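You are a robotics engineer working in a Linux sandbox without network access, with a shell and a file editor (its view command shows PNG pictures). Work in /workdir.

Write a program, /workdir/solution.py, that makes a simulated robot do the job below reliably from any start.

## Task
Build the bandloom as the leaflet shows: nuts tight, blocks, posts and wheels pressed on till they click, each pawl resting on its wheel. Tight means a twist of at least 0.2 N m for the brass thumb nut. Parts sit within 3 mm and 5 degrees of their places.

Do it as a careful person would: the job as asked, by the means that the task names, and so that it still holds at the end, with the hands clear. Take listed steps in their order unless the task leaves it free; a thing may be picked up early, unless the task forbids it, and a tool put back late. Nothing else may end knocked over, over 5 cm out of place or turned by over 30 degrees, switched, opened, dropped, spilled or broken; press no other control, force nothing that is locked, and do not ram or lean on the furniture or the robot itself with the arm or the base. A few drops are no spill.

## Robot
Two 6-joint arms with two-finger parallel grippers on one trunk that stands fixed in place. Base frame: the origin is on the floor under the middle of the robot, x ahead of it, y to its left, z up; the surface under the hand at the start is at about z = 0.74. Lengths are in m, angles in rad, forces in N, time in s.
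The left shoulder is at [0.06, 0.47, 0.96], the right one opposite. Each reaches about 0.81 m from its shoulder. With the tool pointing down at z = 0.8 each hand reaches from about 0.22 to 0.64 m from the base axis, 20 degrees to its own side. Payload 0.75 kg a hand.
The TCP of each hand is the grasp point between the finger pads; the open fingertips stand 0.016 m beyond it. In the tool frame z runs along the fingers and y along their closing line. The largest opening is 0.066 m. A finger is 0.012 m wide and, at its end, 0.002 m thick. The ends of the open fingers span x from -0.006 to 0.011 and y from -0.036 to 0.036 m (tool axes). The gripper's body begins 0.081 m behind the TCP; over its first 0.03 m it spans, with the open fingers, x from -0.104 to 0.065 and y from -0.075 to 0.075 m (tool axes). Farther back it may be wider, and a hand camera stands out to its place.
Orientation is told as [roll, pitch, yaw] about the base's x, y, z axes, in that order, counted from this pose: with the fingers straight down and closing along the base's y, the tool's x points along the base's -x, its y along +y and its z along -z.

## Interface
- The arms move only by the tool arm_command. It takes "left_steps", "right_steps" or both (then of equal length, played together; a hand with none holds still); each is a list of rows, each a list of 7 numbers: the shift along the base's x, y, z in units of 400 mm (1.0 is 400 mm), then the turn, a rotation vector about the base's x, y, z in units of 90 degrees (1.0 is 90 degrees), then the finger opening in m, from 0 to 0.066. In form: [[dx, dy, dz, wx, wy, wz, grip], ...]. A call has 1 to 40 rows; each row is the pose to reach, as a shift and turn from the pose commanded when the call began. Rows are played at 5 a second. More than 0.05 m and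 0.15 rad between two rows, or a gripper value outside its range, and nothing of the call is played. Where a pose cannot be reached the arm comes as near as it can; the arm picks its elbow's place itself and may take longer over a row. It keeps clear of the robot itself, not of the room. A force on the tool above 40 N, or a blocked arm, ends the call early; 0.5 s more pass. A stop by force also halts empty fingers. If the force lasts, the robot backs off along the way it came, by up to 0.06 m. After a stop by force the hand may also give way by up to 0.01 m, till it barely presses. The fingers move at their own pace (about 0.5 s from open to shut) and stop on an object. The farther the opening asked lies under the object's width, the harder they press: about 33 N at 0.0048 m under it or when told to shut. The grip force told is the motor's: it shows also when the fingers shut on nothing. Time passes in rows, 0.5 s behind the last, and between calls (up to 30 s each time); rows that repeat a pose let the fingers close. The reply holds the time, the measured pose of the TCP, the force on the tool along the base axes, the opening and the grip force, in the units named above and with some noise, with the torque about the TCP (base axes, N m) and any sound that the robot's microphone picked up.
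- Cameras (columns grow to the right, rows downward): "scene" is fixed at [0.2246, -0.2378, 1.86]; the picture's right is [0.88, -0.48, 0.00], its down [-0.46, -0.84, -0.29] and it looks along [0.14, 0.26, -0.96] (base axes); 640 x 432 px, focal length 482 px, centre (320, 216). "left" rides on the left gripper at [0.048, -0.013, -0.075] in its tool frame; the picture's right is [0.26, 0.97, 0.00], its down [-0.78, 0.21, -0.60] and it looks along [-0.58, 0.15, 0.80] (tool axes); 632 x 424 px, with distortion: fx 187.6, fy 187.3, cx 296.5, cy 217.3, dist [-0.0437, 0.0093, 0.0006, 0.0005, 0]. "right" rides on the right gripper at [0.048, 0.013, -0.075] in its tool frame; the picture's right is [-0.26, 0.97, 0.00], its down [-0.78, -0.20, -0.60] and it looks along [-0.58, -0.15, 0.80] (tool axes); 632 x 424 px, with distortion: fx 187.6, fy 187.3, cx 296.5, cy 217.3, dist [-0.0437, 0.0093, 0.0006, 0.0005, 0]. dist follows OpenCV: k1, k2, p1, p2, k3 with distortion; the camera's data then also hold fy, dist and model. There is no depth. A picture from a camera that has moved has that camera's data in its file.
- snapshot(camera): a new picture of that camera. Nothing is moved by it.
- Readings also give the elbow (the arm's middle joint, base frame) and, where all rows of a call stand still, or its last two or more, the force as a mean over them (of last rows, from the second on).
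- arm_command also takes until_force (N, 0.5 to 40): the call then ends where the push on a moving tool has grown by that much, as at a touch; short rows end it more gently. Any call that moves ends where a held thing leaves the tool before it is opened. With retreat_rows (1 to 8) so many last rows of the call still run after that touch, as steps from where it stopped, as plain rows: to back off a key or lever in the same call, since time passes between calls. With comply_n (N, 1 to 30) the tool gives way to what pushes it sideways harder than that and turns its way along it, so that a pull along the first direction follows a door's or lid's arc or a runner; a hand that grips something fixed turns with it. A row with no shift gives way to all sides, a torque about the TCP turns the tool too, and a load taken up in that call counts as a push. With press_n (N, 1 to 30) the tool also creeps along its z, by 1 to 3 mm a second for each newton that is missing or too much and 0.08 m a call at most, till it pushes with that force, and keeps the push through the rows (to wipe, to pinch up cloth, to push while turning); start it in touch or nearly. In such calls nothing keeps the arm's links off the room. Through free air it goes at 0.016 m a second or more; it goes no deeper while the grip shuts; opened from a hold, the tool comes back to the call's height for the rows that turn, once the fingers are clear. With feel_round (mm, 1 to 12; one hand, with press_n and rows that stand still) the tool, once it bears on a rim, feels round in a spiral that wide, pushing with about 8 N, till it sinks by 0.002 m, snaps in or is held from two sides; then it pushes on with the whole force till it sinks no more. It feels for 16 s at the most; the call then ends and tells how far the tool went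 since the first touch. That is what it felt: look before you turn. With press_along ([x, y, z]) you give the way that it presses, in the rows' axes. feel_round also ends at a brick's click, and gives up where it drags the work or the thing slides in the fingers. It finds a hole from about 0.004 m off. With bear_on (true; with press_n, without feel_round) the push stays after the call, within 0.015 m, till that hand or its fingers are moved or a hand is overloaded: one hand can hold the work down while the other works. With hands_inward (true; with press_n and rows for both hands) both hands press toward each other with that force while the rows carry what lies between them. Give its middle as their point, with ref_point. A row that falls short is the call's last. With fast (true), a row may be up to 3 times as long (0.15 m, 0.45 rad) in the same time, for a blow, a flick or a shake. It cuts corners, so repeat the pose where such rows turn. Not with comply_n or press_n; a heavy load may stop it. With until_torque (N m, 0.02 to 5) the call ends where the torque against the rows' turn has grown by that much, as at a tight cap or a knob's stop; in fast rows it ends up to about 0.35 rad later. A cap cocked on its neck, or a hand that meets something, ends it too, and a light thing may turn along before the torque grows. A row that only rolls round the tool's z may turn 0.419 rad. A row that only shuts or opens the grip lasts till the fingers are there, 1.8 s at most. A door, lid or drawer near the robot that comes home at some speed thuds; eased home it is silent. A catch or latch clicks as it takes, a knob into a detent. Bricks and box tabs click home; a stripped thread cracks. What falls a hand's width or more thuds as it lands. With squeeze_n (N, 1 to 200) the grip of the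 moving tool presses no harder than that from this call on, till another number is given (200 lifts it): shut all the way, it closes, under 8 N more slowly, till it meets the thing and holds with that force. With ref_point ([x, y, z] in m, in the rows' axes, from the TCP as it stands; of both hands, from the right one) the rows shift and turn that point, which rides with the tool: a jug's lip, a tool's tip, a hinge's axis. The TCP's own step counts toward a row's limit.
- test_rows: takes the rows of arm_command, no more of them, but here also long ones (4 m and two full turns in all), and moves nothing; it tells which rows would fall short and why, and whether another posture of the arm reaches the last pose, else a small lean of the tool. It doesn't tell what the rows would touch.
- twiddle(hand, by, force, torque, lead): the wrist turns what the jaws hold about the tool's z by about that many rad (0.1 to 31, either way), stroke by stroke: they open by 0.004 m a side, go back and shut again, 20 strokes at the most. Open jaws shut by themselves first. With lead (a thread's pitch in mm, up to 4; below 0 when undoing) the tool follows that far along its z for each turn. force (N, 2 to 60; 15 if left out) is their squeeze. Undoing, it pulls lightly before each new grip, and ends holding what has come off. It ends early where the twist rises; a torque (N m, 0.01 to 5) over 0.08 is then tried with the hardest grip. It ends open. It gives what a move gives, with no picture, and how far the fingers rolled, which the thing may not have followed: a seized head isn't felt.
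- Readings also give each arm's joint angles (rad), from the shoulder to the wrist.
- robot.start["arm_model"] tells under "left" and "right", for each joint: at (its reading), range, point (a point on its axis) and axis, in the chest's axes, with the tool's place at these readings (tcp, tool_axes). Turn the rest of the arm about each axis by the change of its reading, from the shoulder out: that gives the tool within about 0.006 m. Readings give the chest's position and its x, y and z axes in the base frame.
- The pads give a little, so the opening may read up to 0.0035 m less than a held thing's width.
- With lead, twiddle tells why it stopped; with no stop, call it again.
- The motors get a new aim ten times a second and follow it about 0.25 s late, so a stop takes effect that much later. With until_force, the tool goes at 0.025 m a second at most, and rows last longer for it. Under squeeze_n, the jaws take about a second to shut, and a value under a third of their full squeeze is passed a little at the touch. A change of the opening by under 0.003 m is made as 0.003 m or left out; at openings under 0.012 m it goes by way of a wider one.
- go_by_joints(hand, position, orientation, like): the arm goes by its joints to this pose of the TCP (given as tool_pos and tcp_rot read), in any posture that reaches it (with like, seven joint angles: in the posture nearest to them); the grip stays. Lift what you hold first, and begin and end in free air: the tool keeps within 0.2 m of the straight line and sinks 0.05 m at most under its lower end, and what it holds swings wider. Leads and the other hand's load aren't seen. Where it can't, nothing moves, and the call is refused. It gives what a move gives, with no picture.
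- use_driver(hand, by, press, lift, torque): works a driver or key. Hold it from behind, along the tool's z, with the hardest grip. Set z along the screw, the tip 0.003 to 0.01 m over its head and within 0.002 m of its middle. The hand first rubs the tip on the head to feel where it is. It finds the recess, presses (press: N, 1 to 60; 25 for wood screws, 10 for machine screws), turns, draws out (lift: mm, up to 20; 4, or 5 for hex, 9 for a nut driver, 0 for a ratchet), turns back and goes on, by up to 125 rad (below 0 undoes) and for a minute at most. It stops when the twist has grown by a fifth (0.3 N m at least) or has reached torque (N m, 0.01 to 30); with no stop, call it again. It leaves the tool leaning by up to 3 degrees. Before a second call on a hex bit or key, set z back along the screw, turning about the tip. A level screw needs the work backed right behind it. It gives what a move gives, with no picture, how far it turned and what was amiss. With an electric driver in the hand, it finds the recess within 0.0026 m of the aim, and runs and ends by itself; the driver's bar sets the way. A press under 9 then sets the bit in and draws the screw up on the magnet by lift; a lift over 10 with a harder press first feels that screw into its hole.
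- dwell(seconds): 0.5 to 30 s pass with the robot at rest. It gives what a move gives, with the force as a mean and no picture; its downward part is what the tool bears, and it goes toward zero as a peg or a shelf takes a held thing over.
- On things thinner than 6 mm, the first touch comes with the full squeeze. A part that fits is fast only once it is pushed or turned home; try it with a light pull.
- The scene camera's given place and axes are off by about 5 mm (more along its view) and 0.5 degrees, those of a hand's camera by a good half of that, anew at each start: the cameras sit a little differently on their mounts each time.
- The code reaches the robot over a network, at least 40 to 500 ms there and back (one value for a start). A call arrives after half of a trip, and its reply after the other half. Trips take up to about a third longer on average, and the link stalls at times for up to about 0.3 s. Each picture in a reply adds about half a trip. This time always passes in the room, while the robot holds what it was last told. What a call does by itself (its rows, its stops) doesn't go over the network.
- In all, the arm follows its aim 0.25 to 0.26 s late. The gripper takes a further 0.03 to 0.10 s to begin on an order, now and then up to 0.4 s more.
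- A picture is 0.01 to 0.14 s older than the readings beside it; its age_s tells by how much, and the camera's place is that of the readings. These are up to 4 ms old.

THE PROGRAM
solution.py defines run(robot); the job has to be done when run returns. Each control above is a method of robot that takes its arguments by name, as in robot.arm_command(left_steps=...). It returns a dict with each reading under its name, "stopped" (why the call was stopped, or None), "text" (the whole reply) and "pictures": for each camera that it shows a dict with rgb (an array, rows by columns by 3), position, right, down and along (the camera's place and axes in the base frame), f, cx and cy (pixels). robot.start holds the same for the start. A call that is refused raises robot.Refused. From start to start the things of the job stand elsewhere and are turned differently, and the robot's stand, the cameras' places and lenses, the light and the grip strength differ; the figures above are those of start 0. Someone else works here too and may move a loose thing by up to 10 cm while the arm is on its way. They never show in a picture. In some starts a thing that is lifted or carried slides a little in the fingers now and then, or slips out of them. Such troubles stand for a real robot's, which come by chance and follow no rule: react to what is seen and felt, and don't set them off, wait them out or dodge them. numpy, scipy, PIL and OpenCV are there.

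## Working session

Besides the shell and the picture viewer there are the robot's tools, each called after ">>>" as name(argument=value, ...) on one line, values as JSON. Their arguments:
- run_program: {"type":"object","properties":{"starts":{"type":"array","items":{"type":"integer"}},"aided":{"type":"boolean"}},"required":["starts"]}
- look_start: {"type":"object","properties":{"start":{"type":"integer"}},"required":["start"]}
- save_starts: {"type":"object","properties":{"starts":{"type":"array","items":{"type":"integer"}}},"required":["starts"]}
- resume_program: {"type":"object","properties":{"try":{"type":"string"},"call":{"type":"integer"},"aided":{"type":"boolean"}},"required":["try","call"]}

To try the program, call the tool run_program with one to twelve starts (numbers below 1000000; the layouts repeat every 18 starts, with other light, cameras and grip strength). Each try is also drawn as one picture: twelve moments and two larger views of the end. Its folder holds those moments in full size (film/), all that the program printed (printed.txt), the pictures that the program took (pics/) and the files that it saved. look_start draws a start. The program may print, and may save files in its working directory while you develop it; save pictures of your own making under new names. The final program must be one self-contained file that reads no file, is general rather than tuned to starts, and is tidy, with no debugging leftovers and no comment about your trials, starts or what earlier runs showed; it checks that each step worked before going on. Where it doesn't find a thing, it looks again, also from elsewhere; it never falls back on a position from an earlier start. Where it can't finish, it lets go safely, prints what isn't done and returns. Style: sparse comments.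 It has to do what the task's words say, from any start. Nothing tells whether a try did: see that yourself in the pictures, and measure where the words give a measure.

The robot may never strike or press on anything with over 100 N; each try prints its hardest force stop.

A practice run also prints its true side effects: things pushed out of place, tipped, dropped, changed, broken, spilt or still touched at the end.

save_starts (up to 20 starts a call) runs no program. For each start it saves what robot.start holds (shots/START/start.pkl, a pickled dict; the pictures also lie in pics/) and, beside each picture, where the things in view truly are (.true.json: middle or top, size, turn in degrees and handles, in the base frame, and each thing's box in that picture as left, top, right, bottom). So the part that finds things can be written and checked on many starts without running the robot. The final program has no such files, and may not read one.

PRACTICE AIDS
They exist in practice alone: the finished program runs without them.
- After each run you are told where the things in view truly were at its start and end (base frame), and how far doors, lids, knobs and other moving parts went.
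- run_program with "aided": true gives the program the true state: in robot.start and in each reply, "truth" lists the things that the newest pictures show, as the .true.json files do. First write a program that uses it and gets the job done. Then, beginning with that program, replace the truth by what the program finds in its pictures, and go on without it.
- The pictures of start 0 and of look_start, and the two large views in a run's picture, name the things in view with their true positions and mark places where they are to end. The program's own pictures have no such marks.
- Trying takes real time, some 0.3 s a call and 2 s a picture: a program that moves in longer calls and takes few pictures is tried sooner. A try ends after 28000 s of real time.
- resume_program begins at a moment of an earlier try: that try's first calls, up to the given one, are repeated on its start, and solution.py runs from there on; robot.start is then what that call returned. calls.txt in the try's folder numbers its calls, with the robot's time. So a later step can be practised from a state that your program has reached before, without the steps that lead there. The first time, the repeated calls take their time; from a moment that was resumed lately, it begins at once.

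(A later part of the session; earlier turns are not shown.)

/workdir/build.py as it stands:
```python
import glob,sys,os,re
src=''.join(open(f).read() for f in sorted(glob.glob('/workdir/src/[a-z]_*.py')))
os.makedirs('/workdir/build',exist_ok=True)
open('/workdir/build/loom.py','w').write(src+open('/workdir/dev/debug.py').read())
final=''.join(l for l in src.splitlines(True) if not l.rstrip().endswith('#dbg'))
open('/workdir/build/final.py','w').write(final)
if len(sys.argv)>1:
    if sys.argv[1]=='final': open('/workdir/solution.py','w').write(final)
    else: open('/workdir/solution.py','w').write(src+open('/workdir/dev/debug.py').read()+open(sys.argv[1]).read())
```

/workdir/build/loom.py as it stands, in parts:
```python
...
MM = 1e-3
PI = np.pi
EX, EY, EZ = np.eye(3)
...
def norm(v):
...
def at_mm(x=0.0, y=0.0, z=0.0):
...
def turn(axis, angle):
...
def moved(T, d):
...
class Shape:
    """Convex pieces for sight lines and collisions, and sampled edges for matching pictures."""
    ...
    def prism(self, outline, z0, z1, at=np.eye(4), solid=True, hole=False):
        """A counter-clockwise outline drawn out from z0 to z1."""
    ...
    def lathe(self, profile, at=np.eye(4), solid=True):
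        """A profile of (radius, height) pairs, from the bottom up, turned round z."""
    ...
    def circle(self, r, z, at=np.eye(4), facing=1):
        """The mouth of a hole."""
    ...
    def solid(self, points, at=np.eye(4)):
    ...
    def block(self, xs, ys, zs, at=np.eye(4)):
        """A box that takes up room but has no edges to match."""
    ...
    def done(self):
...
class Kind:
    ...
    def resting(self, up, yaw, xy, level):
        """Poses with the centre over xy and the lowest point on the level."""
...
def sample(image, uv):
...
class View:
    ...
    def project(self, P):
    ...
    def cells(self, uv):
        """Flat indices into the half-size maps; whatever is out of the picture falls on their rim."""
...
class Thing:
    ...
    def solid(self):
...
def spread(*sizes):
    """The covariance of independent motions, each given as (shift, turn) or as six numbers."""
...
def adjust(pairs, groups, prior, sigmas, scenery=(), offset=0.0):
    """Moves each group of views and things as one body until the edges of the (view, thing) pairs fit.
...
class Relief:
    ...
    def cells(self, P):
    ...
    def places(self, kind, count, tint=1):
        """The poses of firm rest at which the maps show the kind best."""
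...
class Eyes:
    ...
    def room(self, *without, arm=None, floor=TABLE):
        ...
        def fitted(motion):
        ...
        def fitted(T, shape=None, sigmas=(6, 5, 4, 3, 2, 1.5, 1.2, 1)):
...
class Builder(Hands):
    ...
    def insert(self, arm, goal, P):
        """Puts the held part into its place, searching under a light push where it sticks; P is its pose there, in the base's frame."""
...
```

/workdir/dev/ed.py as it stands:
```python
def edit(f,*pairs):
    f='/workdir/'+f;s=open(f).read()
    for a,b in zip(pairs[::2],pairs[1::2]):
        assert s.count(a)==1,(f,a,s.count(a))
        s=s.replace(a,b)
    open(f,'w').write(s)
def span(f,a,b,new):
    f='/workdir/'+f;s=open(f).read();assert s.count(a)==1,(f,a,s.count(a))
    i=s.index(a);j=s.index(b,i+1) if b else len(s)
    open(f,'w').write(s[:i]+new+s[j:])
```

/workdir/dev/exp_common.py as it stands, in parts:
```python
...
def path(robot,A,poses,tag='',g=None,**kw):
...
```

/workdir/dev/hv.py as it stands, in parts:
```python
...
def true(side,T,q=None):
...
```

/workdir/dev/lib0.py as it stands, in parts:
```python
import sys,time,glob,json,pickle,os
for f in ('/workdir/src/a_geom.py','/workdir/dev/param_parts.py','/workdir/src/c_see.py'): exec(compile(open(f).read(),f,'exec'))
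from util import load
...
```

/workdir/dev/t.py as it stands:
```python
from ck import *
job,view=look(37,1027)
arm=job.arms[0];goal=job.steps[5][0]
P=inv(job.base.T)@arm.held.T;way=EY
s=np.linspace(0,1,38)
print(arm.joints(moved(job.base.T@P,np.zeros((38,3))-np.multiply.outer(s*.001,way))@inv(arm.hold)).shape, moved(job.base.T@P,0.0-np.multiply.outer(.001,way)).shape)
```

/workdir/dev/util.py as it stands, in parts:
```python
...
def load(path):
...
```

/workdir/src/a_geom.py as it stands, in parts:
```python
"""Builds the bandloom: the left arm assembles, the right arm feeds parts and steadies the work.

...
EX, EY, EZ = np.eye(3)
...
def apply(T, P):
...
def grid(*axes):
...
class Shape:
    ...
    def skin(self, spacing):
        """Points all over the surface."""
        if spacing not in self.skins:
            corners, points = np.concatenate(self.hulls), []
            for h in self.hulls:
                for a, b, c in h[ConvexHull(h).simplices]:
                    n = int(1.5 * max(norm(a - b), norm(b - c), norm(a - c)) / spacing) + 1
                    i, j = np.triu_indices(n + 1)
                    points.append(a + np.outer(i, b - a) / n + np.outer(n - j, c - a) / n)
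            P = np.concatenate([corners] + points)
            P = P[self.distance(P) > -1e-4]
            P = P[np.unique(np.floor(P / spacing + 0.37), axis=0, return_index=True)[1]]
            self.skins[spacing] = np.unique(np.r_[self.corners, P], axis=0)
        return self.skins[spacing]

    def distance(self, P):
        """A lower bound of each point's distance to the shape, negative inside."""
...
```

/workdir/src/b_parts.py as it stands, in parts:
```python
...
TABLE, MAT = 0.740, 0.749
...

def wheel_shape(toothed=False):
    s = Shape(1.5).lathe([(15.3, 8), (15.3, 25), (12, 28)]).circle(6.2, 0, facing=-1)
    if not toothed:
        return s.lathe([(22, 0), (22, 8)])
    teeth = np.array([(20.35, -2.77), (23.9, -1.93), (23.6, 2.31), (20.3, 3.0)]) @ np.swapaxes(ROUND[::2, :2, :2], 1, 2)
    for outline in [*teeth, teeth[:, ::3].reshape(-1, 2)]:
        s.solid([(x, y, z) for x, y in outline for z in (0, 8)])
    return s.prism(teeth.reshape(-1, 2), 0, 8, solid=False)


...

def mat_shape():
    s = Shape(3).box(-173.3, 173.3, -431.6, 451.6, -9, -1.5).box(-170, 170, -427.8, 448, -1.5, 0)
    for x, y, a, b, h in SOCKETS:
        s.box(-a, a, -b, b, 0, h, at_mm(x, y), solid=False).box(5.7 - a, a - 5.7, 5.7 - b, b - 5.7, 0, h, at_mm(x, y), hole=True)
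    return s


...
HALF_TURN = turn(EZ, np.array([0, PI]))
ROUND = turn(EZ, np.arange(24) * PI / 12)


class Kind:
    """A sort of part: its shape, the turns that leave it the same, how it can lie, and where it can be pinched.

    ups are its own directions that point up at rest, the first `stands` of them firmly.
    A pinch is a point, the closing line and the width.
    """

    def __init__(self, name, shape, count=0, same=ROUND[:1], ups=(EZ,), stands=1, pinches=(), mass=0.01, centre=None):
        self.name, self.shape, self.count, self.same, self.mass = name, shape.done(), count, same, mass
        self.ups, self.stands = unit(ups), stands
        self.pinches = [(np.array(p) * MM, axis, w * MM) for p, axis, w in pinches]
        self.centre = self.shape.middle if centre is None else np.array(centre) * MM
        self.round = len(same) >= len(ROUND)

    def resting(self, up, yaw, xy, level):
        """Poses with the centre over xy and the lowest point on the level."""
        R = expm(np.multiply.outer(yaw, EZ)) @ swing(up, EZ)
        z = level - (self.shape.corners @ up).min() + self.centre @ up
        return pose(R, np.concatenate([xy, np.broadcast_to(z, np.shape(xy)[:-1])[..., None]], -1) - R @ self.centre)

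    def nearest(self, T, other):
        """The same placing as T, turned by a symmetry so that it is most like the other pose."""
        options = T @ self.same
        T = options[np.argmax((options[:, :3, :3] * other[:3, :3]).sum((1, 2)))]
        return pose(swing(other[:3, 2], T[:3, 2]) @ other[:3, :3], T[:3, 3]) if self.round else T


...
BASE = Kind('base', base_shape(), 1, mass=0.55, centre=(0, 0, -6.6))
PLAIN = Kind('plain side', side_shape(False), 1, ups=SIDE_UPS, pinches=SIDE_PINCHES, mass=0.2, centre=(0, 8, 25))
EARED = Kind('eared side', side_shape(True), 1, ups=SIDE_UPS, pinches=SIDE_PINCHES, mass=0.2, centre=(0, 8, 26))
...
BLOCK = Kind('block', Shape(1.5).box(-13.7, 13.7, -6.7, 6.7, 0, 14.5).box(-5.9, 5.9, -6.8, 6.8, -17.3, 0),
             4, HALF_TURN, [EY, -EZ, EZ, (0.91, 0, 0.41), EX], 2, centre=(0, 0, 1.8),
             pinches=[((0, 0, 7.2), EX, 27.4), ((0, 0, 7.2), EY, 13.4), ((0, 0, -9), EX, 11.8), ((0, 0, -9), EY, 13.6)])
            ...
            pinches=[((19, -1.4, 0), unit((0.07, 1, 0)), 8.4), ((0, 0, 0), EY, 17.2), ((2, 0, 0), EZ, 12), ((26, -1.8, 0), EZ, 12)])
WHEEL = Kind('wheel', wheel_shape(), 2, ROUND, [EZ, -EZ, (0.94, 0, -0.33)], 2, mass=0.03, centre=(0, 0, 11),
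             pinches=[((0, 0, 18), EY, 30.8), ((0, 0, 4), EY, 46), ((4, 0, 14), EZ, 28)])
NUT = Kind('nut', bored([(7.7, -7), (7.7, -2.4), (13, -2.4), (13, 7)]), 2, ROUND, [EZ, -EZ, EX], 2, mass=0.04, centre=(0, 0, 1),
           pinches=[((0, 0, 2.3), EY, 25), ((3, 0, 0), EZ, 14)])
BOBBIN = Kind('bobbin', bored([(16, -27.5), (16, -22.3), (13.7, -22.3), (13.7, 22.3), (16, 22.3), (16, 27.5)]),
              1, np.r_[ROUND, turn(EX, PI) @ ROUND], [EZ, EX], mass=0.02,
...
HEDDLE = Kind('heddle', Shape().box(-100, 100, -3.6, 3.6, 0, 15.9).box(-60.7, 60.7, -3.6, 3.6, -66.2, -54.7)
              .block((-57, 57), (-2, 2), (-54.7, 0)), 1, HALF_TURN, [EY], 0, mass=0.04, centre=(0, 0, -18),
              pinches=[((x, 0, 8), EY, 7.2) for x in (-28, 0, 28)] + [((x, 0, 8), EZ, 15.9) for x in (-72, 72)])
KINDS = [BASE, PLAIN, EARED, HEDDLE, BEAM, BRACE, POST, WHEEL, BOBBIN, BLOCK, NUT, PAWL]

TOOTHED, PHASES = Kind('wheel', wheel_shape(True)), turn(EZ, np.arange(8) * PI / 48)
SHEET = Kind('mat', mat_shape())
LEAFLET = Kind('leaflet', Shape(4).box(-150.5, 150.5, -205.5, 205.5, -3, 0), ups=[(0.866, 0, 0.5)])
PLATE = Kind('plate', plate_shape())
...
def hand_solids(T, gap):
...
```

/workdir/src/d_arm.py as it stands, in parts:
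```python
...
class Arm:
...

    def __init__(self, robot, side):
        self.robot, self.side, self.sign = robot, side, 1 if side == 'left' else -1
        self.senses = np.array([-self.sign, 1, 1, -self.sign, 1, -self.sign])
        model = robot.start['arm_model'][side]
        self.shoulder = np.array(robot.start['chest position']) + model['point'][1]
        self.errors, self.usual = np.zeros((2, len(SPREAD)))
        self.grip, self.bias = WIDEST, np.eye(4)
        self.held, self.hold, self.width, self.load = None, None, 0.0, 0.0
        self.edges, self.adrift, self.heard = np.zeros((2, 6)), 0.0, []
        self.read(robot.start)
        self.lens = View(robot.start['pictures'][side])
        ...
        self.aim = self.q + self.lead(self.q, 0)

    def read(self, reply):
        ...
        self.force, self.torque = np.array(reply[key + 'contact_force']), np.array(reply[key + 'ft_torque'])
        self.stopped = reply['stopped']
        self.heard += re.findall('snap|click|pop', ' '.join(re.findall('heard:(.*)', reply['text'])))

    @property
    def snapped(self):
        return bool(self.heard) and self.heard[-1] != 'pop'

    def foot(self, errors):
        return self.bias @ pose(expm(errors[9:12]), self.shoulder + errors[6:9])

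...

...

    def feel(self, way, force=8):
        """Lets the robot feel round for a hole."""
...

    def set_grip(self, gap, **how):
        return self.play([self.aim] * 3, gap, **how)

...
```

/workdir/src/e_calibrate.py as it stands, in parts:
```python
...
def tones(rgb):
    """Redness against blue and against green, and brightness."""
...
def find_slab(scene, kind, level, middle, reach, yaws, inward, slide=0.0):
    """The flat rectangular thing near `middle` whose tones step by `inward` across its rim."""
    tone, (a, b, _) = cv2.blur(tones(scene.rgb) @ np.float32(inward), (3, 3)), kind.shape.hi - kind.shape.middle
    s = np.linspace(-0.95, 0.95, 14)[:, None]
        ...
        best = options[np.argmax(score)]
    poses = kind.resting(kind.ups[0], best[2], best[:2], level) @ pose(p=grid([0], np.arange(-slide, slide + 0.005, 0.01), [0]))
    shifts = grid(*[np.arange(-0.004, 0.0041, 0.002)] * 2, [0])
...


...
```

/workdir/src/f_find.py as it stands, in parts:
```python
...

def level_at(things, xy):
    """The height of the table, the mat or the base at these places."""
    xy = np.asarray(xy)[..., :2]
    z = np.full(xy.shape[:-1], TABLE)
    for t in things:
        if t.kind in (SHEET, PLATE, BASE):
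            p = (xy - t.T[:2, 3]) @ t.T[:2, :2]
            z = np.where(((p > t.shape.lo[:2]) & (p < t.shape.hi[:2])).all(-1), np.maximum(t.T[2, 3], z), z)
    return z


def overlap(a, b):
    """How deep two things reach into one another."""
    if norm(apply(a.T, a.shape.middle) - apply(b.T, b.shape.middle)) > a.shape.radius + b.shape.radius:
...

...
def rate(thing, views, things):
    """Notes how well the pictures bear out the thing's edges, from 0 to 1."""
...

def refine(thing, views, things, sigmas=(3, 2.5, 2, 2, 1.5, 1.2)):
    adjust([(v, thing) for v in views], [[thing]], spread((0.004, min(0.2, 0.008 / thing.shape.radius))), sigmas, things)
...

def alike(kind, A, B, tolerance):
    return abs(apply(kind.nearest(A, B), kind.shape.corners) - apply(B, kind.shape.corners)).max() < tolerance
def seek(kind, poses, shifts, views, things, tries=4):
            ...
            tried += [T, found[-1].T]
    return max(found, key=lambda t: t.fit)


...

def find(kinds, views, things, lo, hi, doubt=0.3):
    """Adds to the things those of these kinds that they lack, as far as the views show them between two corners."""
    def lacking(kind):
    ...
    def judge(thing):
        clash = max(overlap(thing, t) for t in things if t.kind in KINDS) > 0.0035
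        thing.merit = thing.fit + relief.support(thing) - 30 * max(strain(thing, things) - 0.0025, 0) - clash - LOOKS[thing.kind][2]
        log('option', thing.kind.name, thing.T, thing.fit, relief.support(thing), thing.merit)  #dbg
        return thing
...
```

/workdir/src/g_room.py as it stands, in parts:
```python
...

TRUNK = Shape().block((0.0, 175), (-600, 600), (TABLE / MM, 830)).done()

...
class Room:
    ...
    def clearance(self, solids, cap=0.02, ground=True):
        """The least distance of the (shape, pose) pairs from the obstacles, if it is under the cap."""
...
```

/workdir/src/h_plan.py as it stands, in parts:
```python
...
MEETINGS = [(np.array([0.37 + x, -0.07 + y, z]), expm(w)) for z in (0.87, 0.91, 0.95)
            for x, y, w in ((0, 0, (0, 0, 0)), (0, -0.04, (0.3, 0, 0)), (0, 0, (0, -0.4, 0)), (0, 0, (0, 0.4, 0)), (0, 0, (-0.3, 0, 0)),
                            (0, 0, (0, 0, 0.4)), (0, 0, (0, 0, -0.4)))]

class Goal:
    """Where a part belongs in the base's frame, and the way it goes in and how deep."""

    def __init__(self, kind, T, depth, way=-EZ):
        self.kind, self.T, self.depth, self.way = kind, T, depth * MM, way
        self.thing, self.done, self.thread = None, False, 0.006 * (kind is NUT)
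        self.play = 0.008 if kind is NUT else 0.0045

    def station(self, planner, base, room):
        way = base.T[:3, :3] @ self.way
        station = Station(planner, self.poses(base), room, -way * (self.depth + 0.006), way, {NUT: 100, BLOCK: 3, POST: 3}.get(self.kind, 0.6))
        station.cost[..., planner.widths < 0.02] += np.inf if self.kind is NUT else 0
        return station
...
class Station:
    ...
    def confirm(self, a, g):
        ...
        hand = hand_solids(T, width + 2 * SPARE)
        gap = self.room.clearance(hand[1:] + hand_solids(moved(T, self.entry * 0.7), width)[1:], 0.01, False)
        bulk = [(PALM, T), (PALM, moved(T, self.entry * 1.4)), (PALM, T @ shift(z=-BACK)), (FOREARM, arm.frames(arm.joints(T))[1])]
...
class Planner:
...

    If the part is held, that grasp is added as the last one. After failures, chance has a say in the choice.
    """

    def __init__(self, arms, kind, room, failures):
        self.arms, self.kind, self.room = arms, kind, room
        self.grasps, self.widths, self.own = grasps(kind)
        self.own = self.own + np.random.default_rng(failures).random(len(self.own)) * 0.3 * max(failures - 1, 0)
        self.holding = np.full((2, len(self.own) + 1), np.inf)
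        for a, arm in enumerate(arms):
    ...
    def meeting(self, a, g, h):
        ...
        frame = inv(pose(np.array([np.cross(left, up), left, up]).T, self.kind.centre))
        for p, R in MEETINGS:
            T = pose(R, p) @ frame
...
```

```bash
cd /workdir && python - <<'E'
import sys;sys.path.insert(0,'dev')
from ed import *
edit('src/a_geom.py',"""            P = np.concatenate([corners] + points)
            P = P[self.distance(P) > -1e-4]
""","""            P = np.concatenate([P[self.distance(P) > -1e-4] for P in [corners] + points])
""",
'''"""Builds the bandloom: the left arm assembles, the right arm feeds parts and steadies the work.''','''"""Builds the bandloom, passing parts from hand to hand until they lie right for their places.''')
span('src/e_calibrate.py',"    tone, (a, b, _) = cv2.blur(","    poses = kind.resting(kind.ups[0], best[2]",'''    def scores(options):
        T = kind.resting(kind.ups[0], options[:, 2], options[:, :2], level).astype(np.float32)
        inner, outer = (scene.project(apply(T, np.float32(rim + normal * d))) for d in (-width, width))
        return (np.tanh(sample(tone, inner) - sample(tone, outer)) * ~scene.covered.ravel()[scene.cells(inner)]).mean(1)

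    tone, (a, b, _) = cv2.blur(tones(scene.rgb) @ np.float32(inward), (3, 3)), kind.shape.hi - kind.shape.middle
    s = np.linspace(-0.95, 0.95, 14)[:, None]
    normal = np.repeat([EX, -EX, EY, -EY], len(s), 0)
    rim = kind.shape.middle + normal * (a, b, 0) + np.concatenate([s * b * EY] * 2 + [s * a * EX] * 2)
    best = np.r_[middle, np.mean(yaws)]
    for span, step, width in ((np.r_[reach, np.ptp(yaws) / 2], (0.012, 0.012, 0.04), 0.012), ((0.012, 0.012, 0.04), (0.002, 0.002, 0.006), 0.004)):
        options = best + grid(*[np.arange(-r, r + d / 2, d) for r, d in zip(span, step)])
        best = options[np.argmax(np.concatenate([scores(part) for part in np.array_split(options, 30)]))]
''')
E
python build.py && cd dev && sed -i 's/^for g in sum(job.steps,\[\])\[1::2\]/for g in sum(job.steps,[])[1::6]/' /tmp/t.py && python /tmp/t.py
```

```text
np 28 28
cv 44 43
sp 79 78
opt 91 91
ck 111 113
undump 130 130
slab peak 24  149 158
slab peak 12  150 158
find peak 101  211 245
[0]   loom fit 0.72 0.72 -0.2 0.4 -0.0 -0.0 0.0 -0.3
loom peak 46  211 245
planner eared side 215 peak 48  211 245
station peak 27  211 245
chain peak 27  211 245
planner beam 226 peak 43  212 245
station peak 34  212 245
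chain peak 28  212 245
planner wheel 236 peak 46  212 245
station peak 36  212 245
chain peak 29  212 245
planner heddle 181 peak 31  212 245
station peak 30  212 245
chain peak 27  212 245
```

```bash
cd /workdir/runs && for s in 0 2 3 4 5; do awk '/plan /{k=$3} /  placed /{if(k=="pawl"||k=="wheel")print "'$s'",k,$0}' 039_start$s/trace.txt; done; python - <<'E'
import json
t=json.load(open('/workdir/shots/0/pics/000_scene.true.json'))
print([k for k in t]);print([x for x in t['things'] if 'pawl' in x['name']][0])
E
ls 039_start0/pics | head; cat 039_start0/printed.txt | tail -5
```

```text
0 wheel [1088]   placed -0.9 -1.9 0.8 24.4 -0.0 51.3 0.53
0 wheel [1130]   placed -1.1 1.1 -0.7 -21.5 0.0 67.6 0.41
0 pawl [1188]   placed -0.5 0.5 -0.2 18.7 19.4 15.5 0.65
0 pawl [1234]   placed -0.3 -2.1 -0.5 8.5 -95.8 71.1 0.68
2 wheel [1700]   placed 1.0 -2.5 0.5 31.8 -0.0 -34.4 0.41
2 wheel [1735]   placed -1.7 -1.8 0.6 24.8 -0.0 65.0 0.51
2 pawl [1794]   placed -0.8 -0.1 0.3 10.1 2.4 -1.1 0.64
2 pawl [1823]   placed -0.7 -0.4 0.8 6.5 11.0 -8.2 0.33
3 wheel [887]   placed 1.9 -2.8 -0.0 27.9 0.0 -40.9 0.50
3 wheel [921]   placed -0.9 -1.6 0.8 49.2 -0.0 23.6 0.49
3 pawl [1043]   placed 0.2 -2.5 -0.6 -11.6 19.4 -0.7 0.69
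3 pawl [1087]   placed -0.2 -0.7 -0.3 33.9 -1.9 1.0 0.69
4 wheel [1445]   placed -1.4 0.7 0.5 0.4 -0.0 28.9 0.51
4 wheel [1497]   placed -1.2 -0.3 0.3 33.4 -0.0 14.0 0.54
4 pawl [1552]   placed 0.4 -0.5 0.1 5.0 10.1 12.6 0.63
4 pawl [1612]   placed -0.1 -2.1 -0.6 18.5 -106.9 3.0 0.55
5 wheel [1379]   placed -1.1 -0.1 -0.5 4.4 0.0 1.3 0.58
5 wheel [1419]   placed 0.5 -2.5 0.3 19.4 -0.0 -9.2 0.49
5 pawl [1467]   placed -0.3 -1.3 -0.3 5.3 37.3 -17.7 0.69
5 pawl [1510]   placed -0.0 0.2 -0.0 7.3 -18.1 40.0 0.67
['time_s', 'things']
{'name': 'orange pawl', 'centre': [0.357, -0.269, 0.755], 'size': [0.05, 0.017, 0.012], 'yaw': 180.0, 'tilt': 180, 'foot_top_z': [0.749, 0.761], 'box': [366, 333, 387, 347]}
000_left.json
000_left.png
000_right.json
000_right.png
000_scene.json
000_scene.png
003_scene.json
003_scene.png
005_left.json
005_left.png
```

```bash
cd /workdir && cp -r src /tmp/src039 && grep -h "  close" runs/039_start[02345]/trace.txt | awk '{for(i=1;i<=NF;i++) if($i=="miss"){printf "%.0f\n", sqrt($(i+1)^2+$(i+2)^2+$(i+3)^2)}}' | sort -n | uniq -c | tr '\n' ';'; python - <<'E'
import sys;sys.path.insert(0,'dev')
from ed import *
# ---- parts
span('src/b_parts.py',"def wheel_shape(toothed=False):","def mat_shape():",'''def toothed(shape, tooth, count, z0, z1):
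    teeth = np.array(tooth) @ turn(EZ, -np.arange(count) * 2 * PI / count)[:, :2, :2]
    for outline in [*teeth, teeth[:, [0, -1]].reshape(-1, 2)]:
        shape.solid([(x, y, z) for x, y in outline for z in (z0, z1)])
    return shape.prism(teeth.reshape(-1, 2), z0, z1, solid=False).done()


def knob_shape():
    return Shape(1.5).lathe([(15.3, 8), (15.3, 25), (12, 28)]).circle(6.2, 0, facing=-1)


def bored(profile, top):
    return Shape(1.5).lathe(profile).circle(3.4, top).circle(3.4, -top, facing=-1)


''')
edit('src/b_parts.py','''    A pinch is a point, the closing line and the width.
''','''    A pinch is a point, the closing line and the width. A toothed part has a round shape and a fine one.
''',
'''pinches=(), mass=0.01, centre=None):
        self.name, self.shape, self.count, self.same, self.mass = name, shape.done(), count, same, mass
''','''pinches=(), mass=0.01, centre=None, fine=None):
        self.name, self.shape, self.fine, self.count, self.same, self.mass = name, shape.done(), fine, count, same, mass
''',
'''WHEEL = Kind('wheel', wheel_shape(), 2, ROUND, [EZ, -EZ, (0.94, 0, -0.33)], 2, mass=0.03, centre=(0, 0, 11),
             pinches=[((0, 0, 18), EY, 30.8), ((0, 0, 4), EY, 46), ((4, 0, 14), EZ, 28)])
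NUT = Kind('nut', bored([(7.7, -7), (7.7, -2.4), (13, -2.4), (13, 7)]), 2, ROUND, [EZ, -EZ, EX], 2, mass=0.04, centre=(0, 0, 1),
           pinches=[((0, 0, 2.3), EY, 25), ((3, 0, 0), EZ, 14)])
''','''WHEEL = Kind('wheel', knob_shape().lathe([(22, 0), (22, 8)]), 2, ROUND, [EZ, -EZ, (0.94, 0, -0.33)], 2, mass=0.03, centre=(0, 0, 11),
             pinches=[((0, 0, 18), EY, 30.8), ((0, 0, 4), EY, 46), ((4, 0, 14), EZ, 28)],
             fine=toothed(knob_shape(), [(20.35, -2.77), (23.9, -1.93), (23.6, 2.31), (20.3, 3.0)], 12, 0, 8))
NUT = Kind('nut', bored([(7.4, -7), (7.4, -1.3), (12.7, -1.3), (12.7, 7)], 7), 2, ROUND, [EZ, -EZ, EX], 2, mass=0.04, centre=(0, 0, 1),
           pinches=[((0, 0, 2.3), EY, 25), ((3, 0, 0), EZ, 14)],
           fine=toothed(bored([(7.4, -7), (7.4, -1.4)], 7), [(12.04, -2.1), (13.3, 0), (12.04, 2.1)], 16, -1.4, 7))
''',
'(16, 22.3), (16, 27.5)]),','(16, 22.3), (16, 27.5)], 27.5),',
'''TOOTHED, PHASES = Kind('wheel', wheel_shape(True)), turn(EZ, np.arange(8) * PI / 48)
''','',
'''ROUND = turn(EZ, np.arange(24) * PI / 12)
''','''ROUND = turn(EZ, np.arange(24) * PI / 12)
PHASES = turn(EZ, np.arange(8) * PI / 48)
FLANGE = np.array([(-85, 6.7), (85, 57)]) * MM
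''')
# ---- arm
edit('src/d_arm.py','''    def __init__(self, robot, side):
        self.robot, self.side, self.sign = robot, side, 1 if side == 'left' else -1
''','''    def __init__(self, robot, side, heard):
        self.robot, self.side, self.sign, self.heard = robot, side, 1 if side == 'left' else -1, heard
''',
"self.edges, self.adrift, self.heard = np.zeros((2, 6)), 0.0, []","self.edges, self.adrift = np.zeros((2, 6)), 0.0",
'''        self.stopped = reply['stopped']
''','''        self.stopped = reply['stopped'] or ('out of reach' if 'hand out of reach' in reply['text'] else None)
''',
'''    @property
    def snapped(self):
        return bool(self.heard) and self.heard[-1] != 'pop'

''','')
span('src/d_arm.py',"    def feel(self, way, force=8):","    def set_grip(",'')
# ---- finding
span('src/f_find.py',"def level_at(things, xy):","def overlap(",'''def level_at(things, xy):
    """The height of the table, the mat, the base or a flange on it at these places."""
    xy = np.asarray(xy)[..., :2]
    z = np.full(xy.shape[:-1], TABLE)
    for t in things:
        flange = t.kind in (PLAIN, EARED) and not t.in_hand and t.T[2, 2] > 0.999 and t.T[2, 3] > MAT + 0.01
        if flange or t.kind in (SHEET, PLATE, BASE):
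            p, (lo, hi) = (xy - t.T[:2, 3]) @ t.T[:2, :2], FLANGE if flange else (t.shape.lo[:2], t.shape.hi[:2])
            z = np.where(((p > lo) & (p < hi)).all(-1), np.maximum(t.T[2, 3] + 0.0096 * flange, z), z)
    return z


''')
span('src/f_find.py',"def refine(thing, views, things","def alike(",'''def fitted(thing, T, views, things, prior, sigmas=(3, 2.5, 2, 2, 1.5, 1.2), shape=None):
    """A copy of the thing, fitted to the views from the pose T on."""
    trial, things = copy.copy(thing), [t for t in things if t is not thing]
    trial.T, trial.shape = T, shape or thing.shape
    adjust([(v, trial) for v in views], [[trial]], prior, sigmas, things)
    rate(trial, views, things)
    return trial


def fittest(things):
    return max(things, key=lambda t: t.fit)


def sharpen(thing, views, things, prior):
    """Fits a toothed part anew, with its teeth."""
    for _ in range(2 if thing.kind.fine else 0):
        best = fittest(fitted(thing, T, views, things, prior, (3, 2.5, 2, 1.5, 1.2, 1), thing.kind.fine) for T in thing.T @ PHASES)
        thing.T, thing.fit = thing.kind.nearest(best.T, thing.T), best.fit


def refine(thing, views, things):
    found = fitted(thing, thing.T, views, things, spread((0.004, min(0.2, 0.008 / thing.shape.radius))))
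    thing.T, thing.fit = found.T, found.fit
    return thing


''')
edit('src/f_find.py',"    return max(found, key=lambda t: t.fit)\n","    return fittest(found)\n",
'''def find(kinds, views, things, lo, hi, doubt=0.3):
    """Adds to the things those of these kinds that they lack, as far as the views show them between two corners."""''',
'''def find(kinds, views, things, lo, hi, doubt=0.3, duds=()):
    """Adds to the things those of these kinds that they lack, as far as the views show them between two corners.

    duds are places where a find has come to nothing before.
    """''',
'''for t in things if t.kind in KINDS) > 0.0035
''','''for t in things if t.kind in KINDS) > 0.0035
        clash += 0.1 * sum(norm(thing.centre - p) < 0.012 for p in duds)
''')
edit('src/g_room.py',"TRUNK = Shape().block((0.0, 175), (-600, 600), (TABLE / MM, 830)).done()",
'''TURRET = [(115, 830), (115, 875), (85, 875), (85, 1020)]
TRUNK = Shape().block((0.0, 175), (-600, 600), (TABLE / MM, 830)).lathe(TURRET, at_mm(60, 470)).lathe(TURRET, at_mm(60, -470)).done()''')
# ---- planning
span('src/h_plan.py',"class Goal:","    def station(",'''class Goal:
    """Where a part belongs in the base's frame, and the way it goes in and how deep.

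    play is how far it may stand out when it is let go, out how far it was last seen to.
    """

    def __init__(self, kind, T, depth, way=-EZ):
        self.kind, self.T, self.depth, self.way = kind, T, depth * MM, way
        self.thing, self.done, self.clicked, self.out, self.presses = None, False, False, 0.0, 0
        self.play = {NUT: 0.008, BLOCK: 0.009, HEDDLE: 0.008}.get(kind, 0.0045)

''')
edit('src/h_plan.py',"gap = self.room.clearance(hand[1:] + hand_solids(moved(T, self.entry * 0.7), width)[1:], 0.01, False)",
"gap = self.room.clearance(hand[1:] + hand_solids(T, width)[1:] + hand_solids(moved(T, self.entry * 0.7), width)[1:], 0.01, False)",
"If the part is held, that grasp is added as the last one. After failures, chance has a say in the choice.","If the part is held, that grasp is added as the last one. Grasps like the shunned ones cost more.",
'''    def __init__(self, arms, kind, room, failures):
        self.arms, self.kind, self.room = arms, kind, room
''','''    def __init__(self, arms, kind, room, shunned):
        self.arms, self.kind, self.room, self.skip = arms, kind, room, 4 * len(shunned) % len(MEETINGS)
''',
'''        self.own = self.own + np.random.default_rng(failures).random(len(self.own)) * 0.3 * max(failures - 1, 0)
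''','''        for G in shunned:
            self.own = self.own + 0.8 * np.exp(-(((kind.same[:, None] @ self.grasps - G) * (2, 2, 2, 80)) ** 2).sum((2, 3)).min(0))
''',
"for p, R in MEETINGS:","for p, R in MEETINGS[self.skip:] + MEETINGS[:self.skip]:")
E
```

```text
     25 0;    148 1;      9 2;     10 3;      1 4;      1 5;      2 13;      1 16;      1 26;
```

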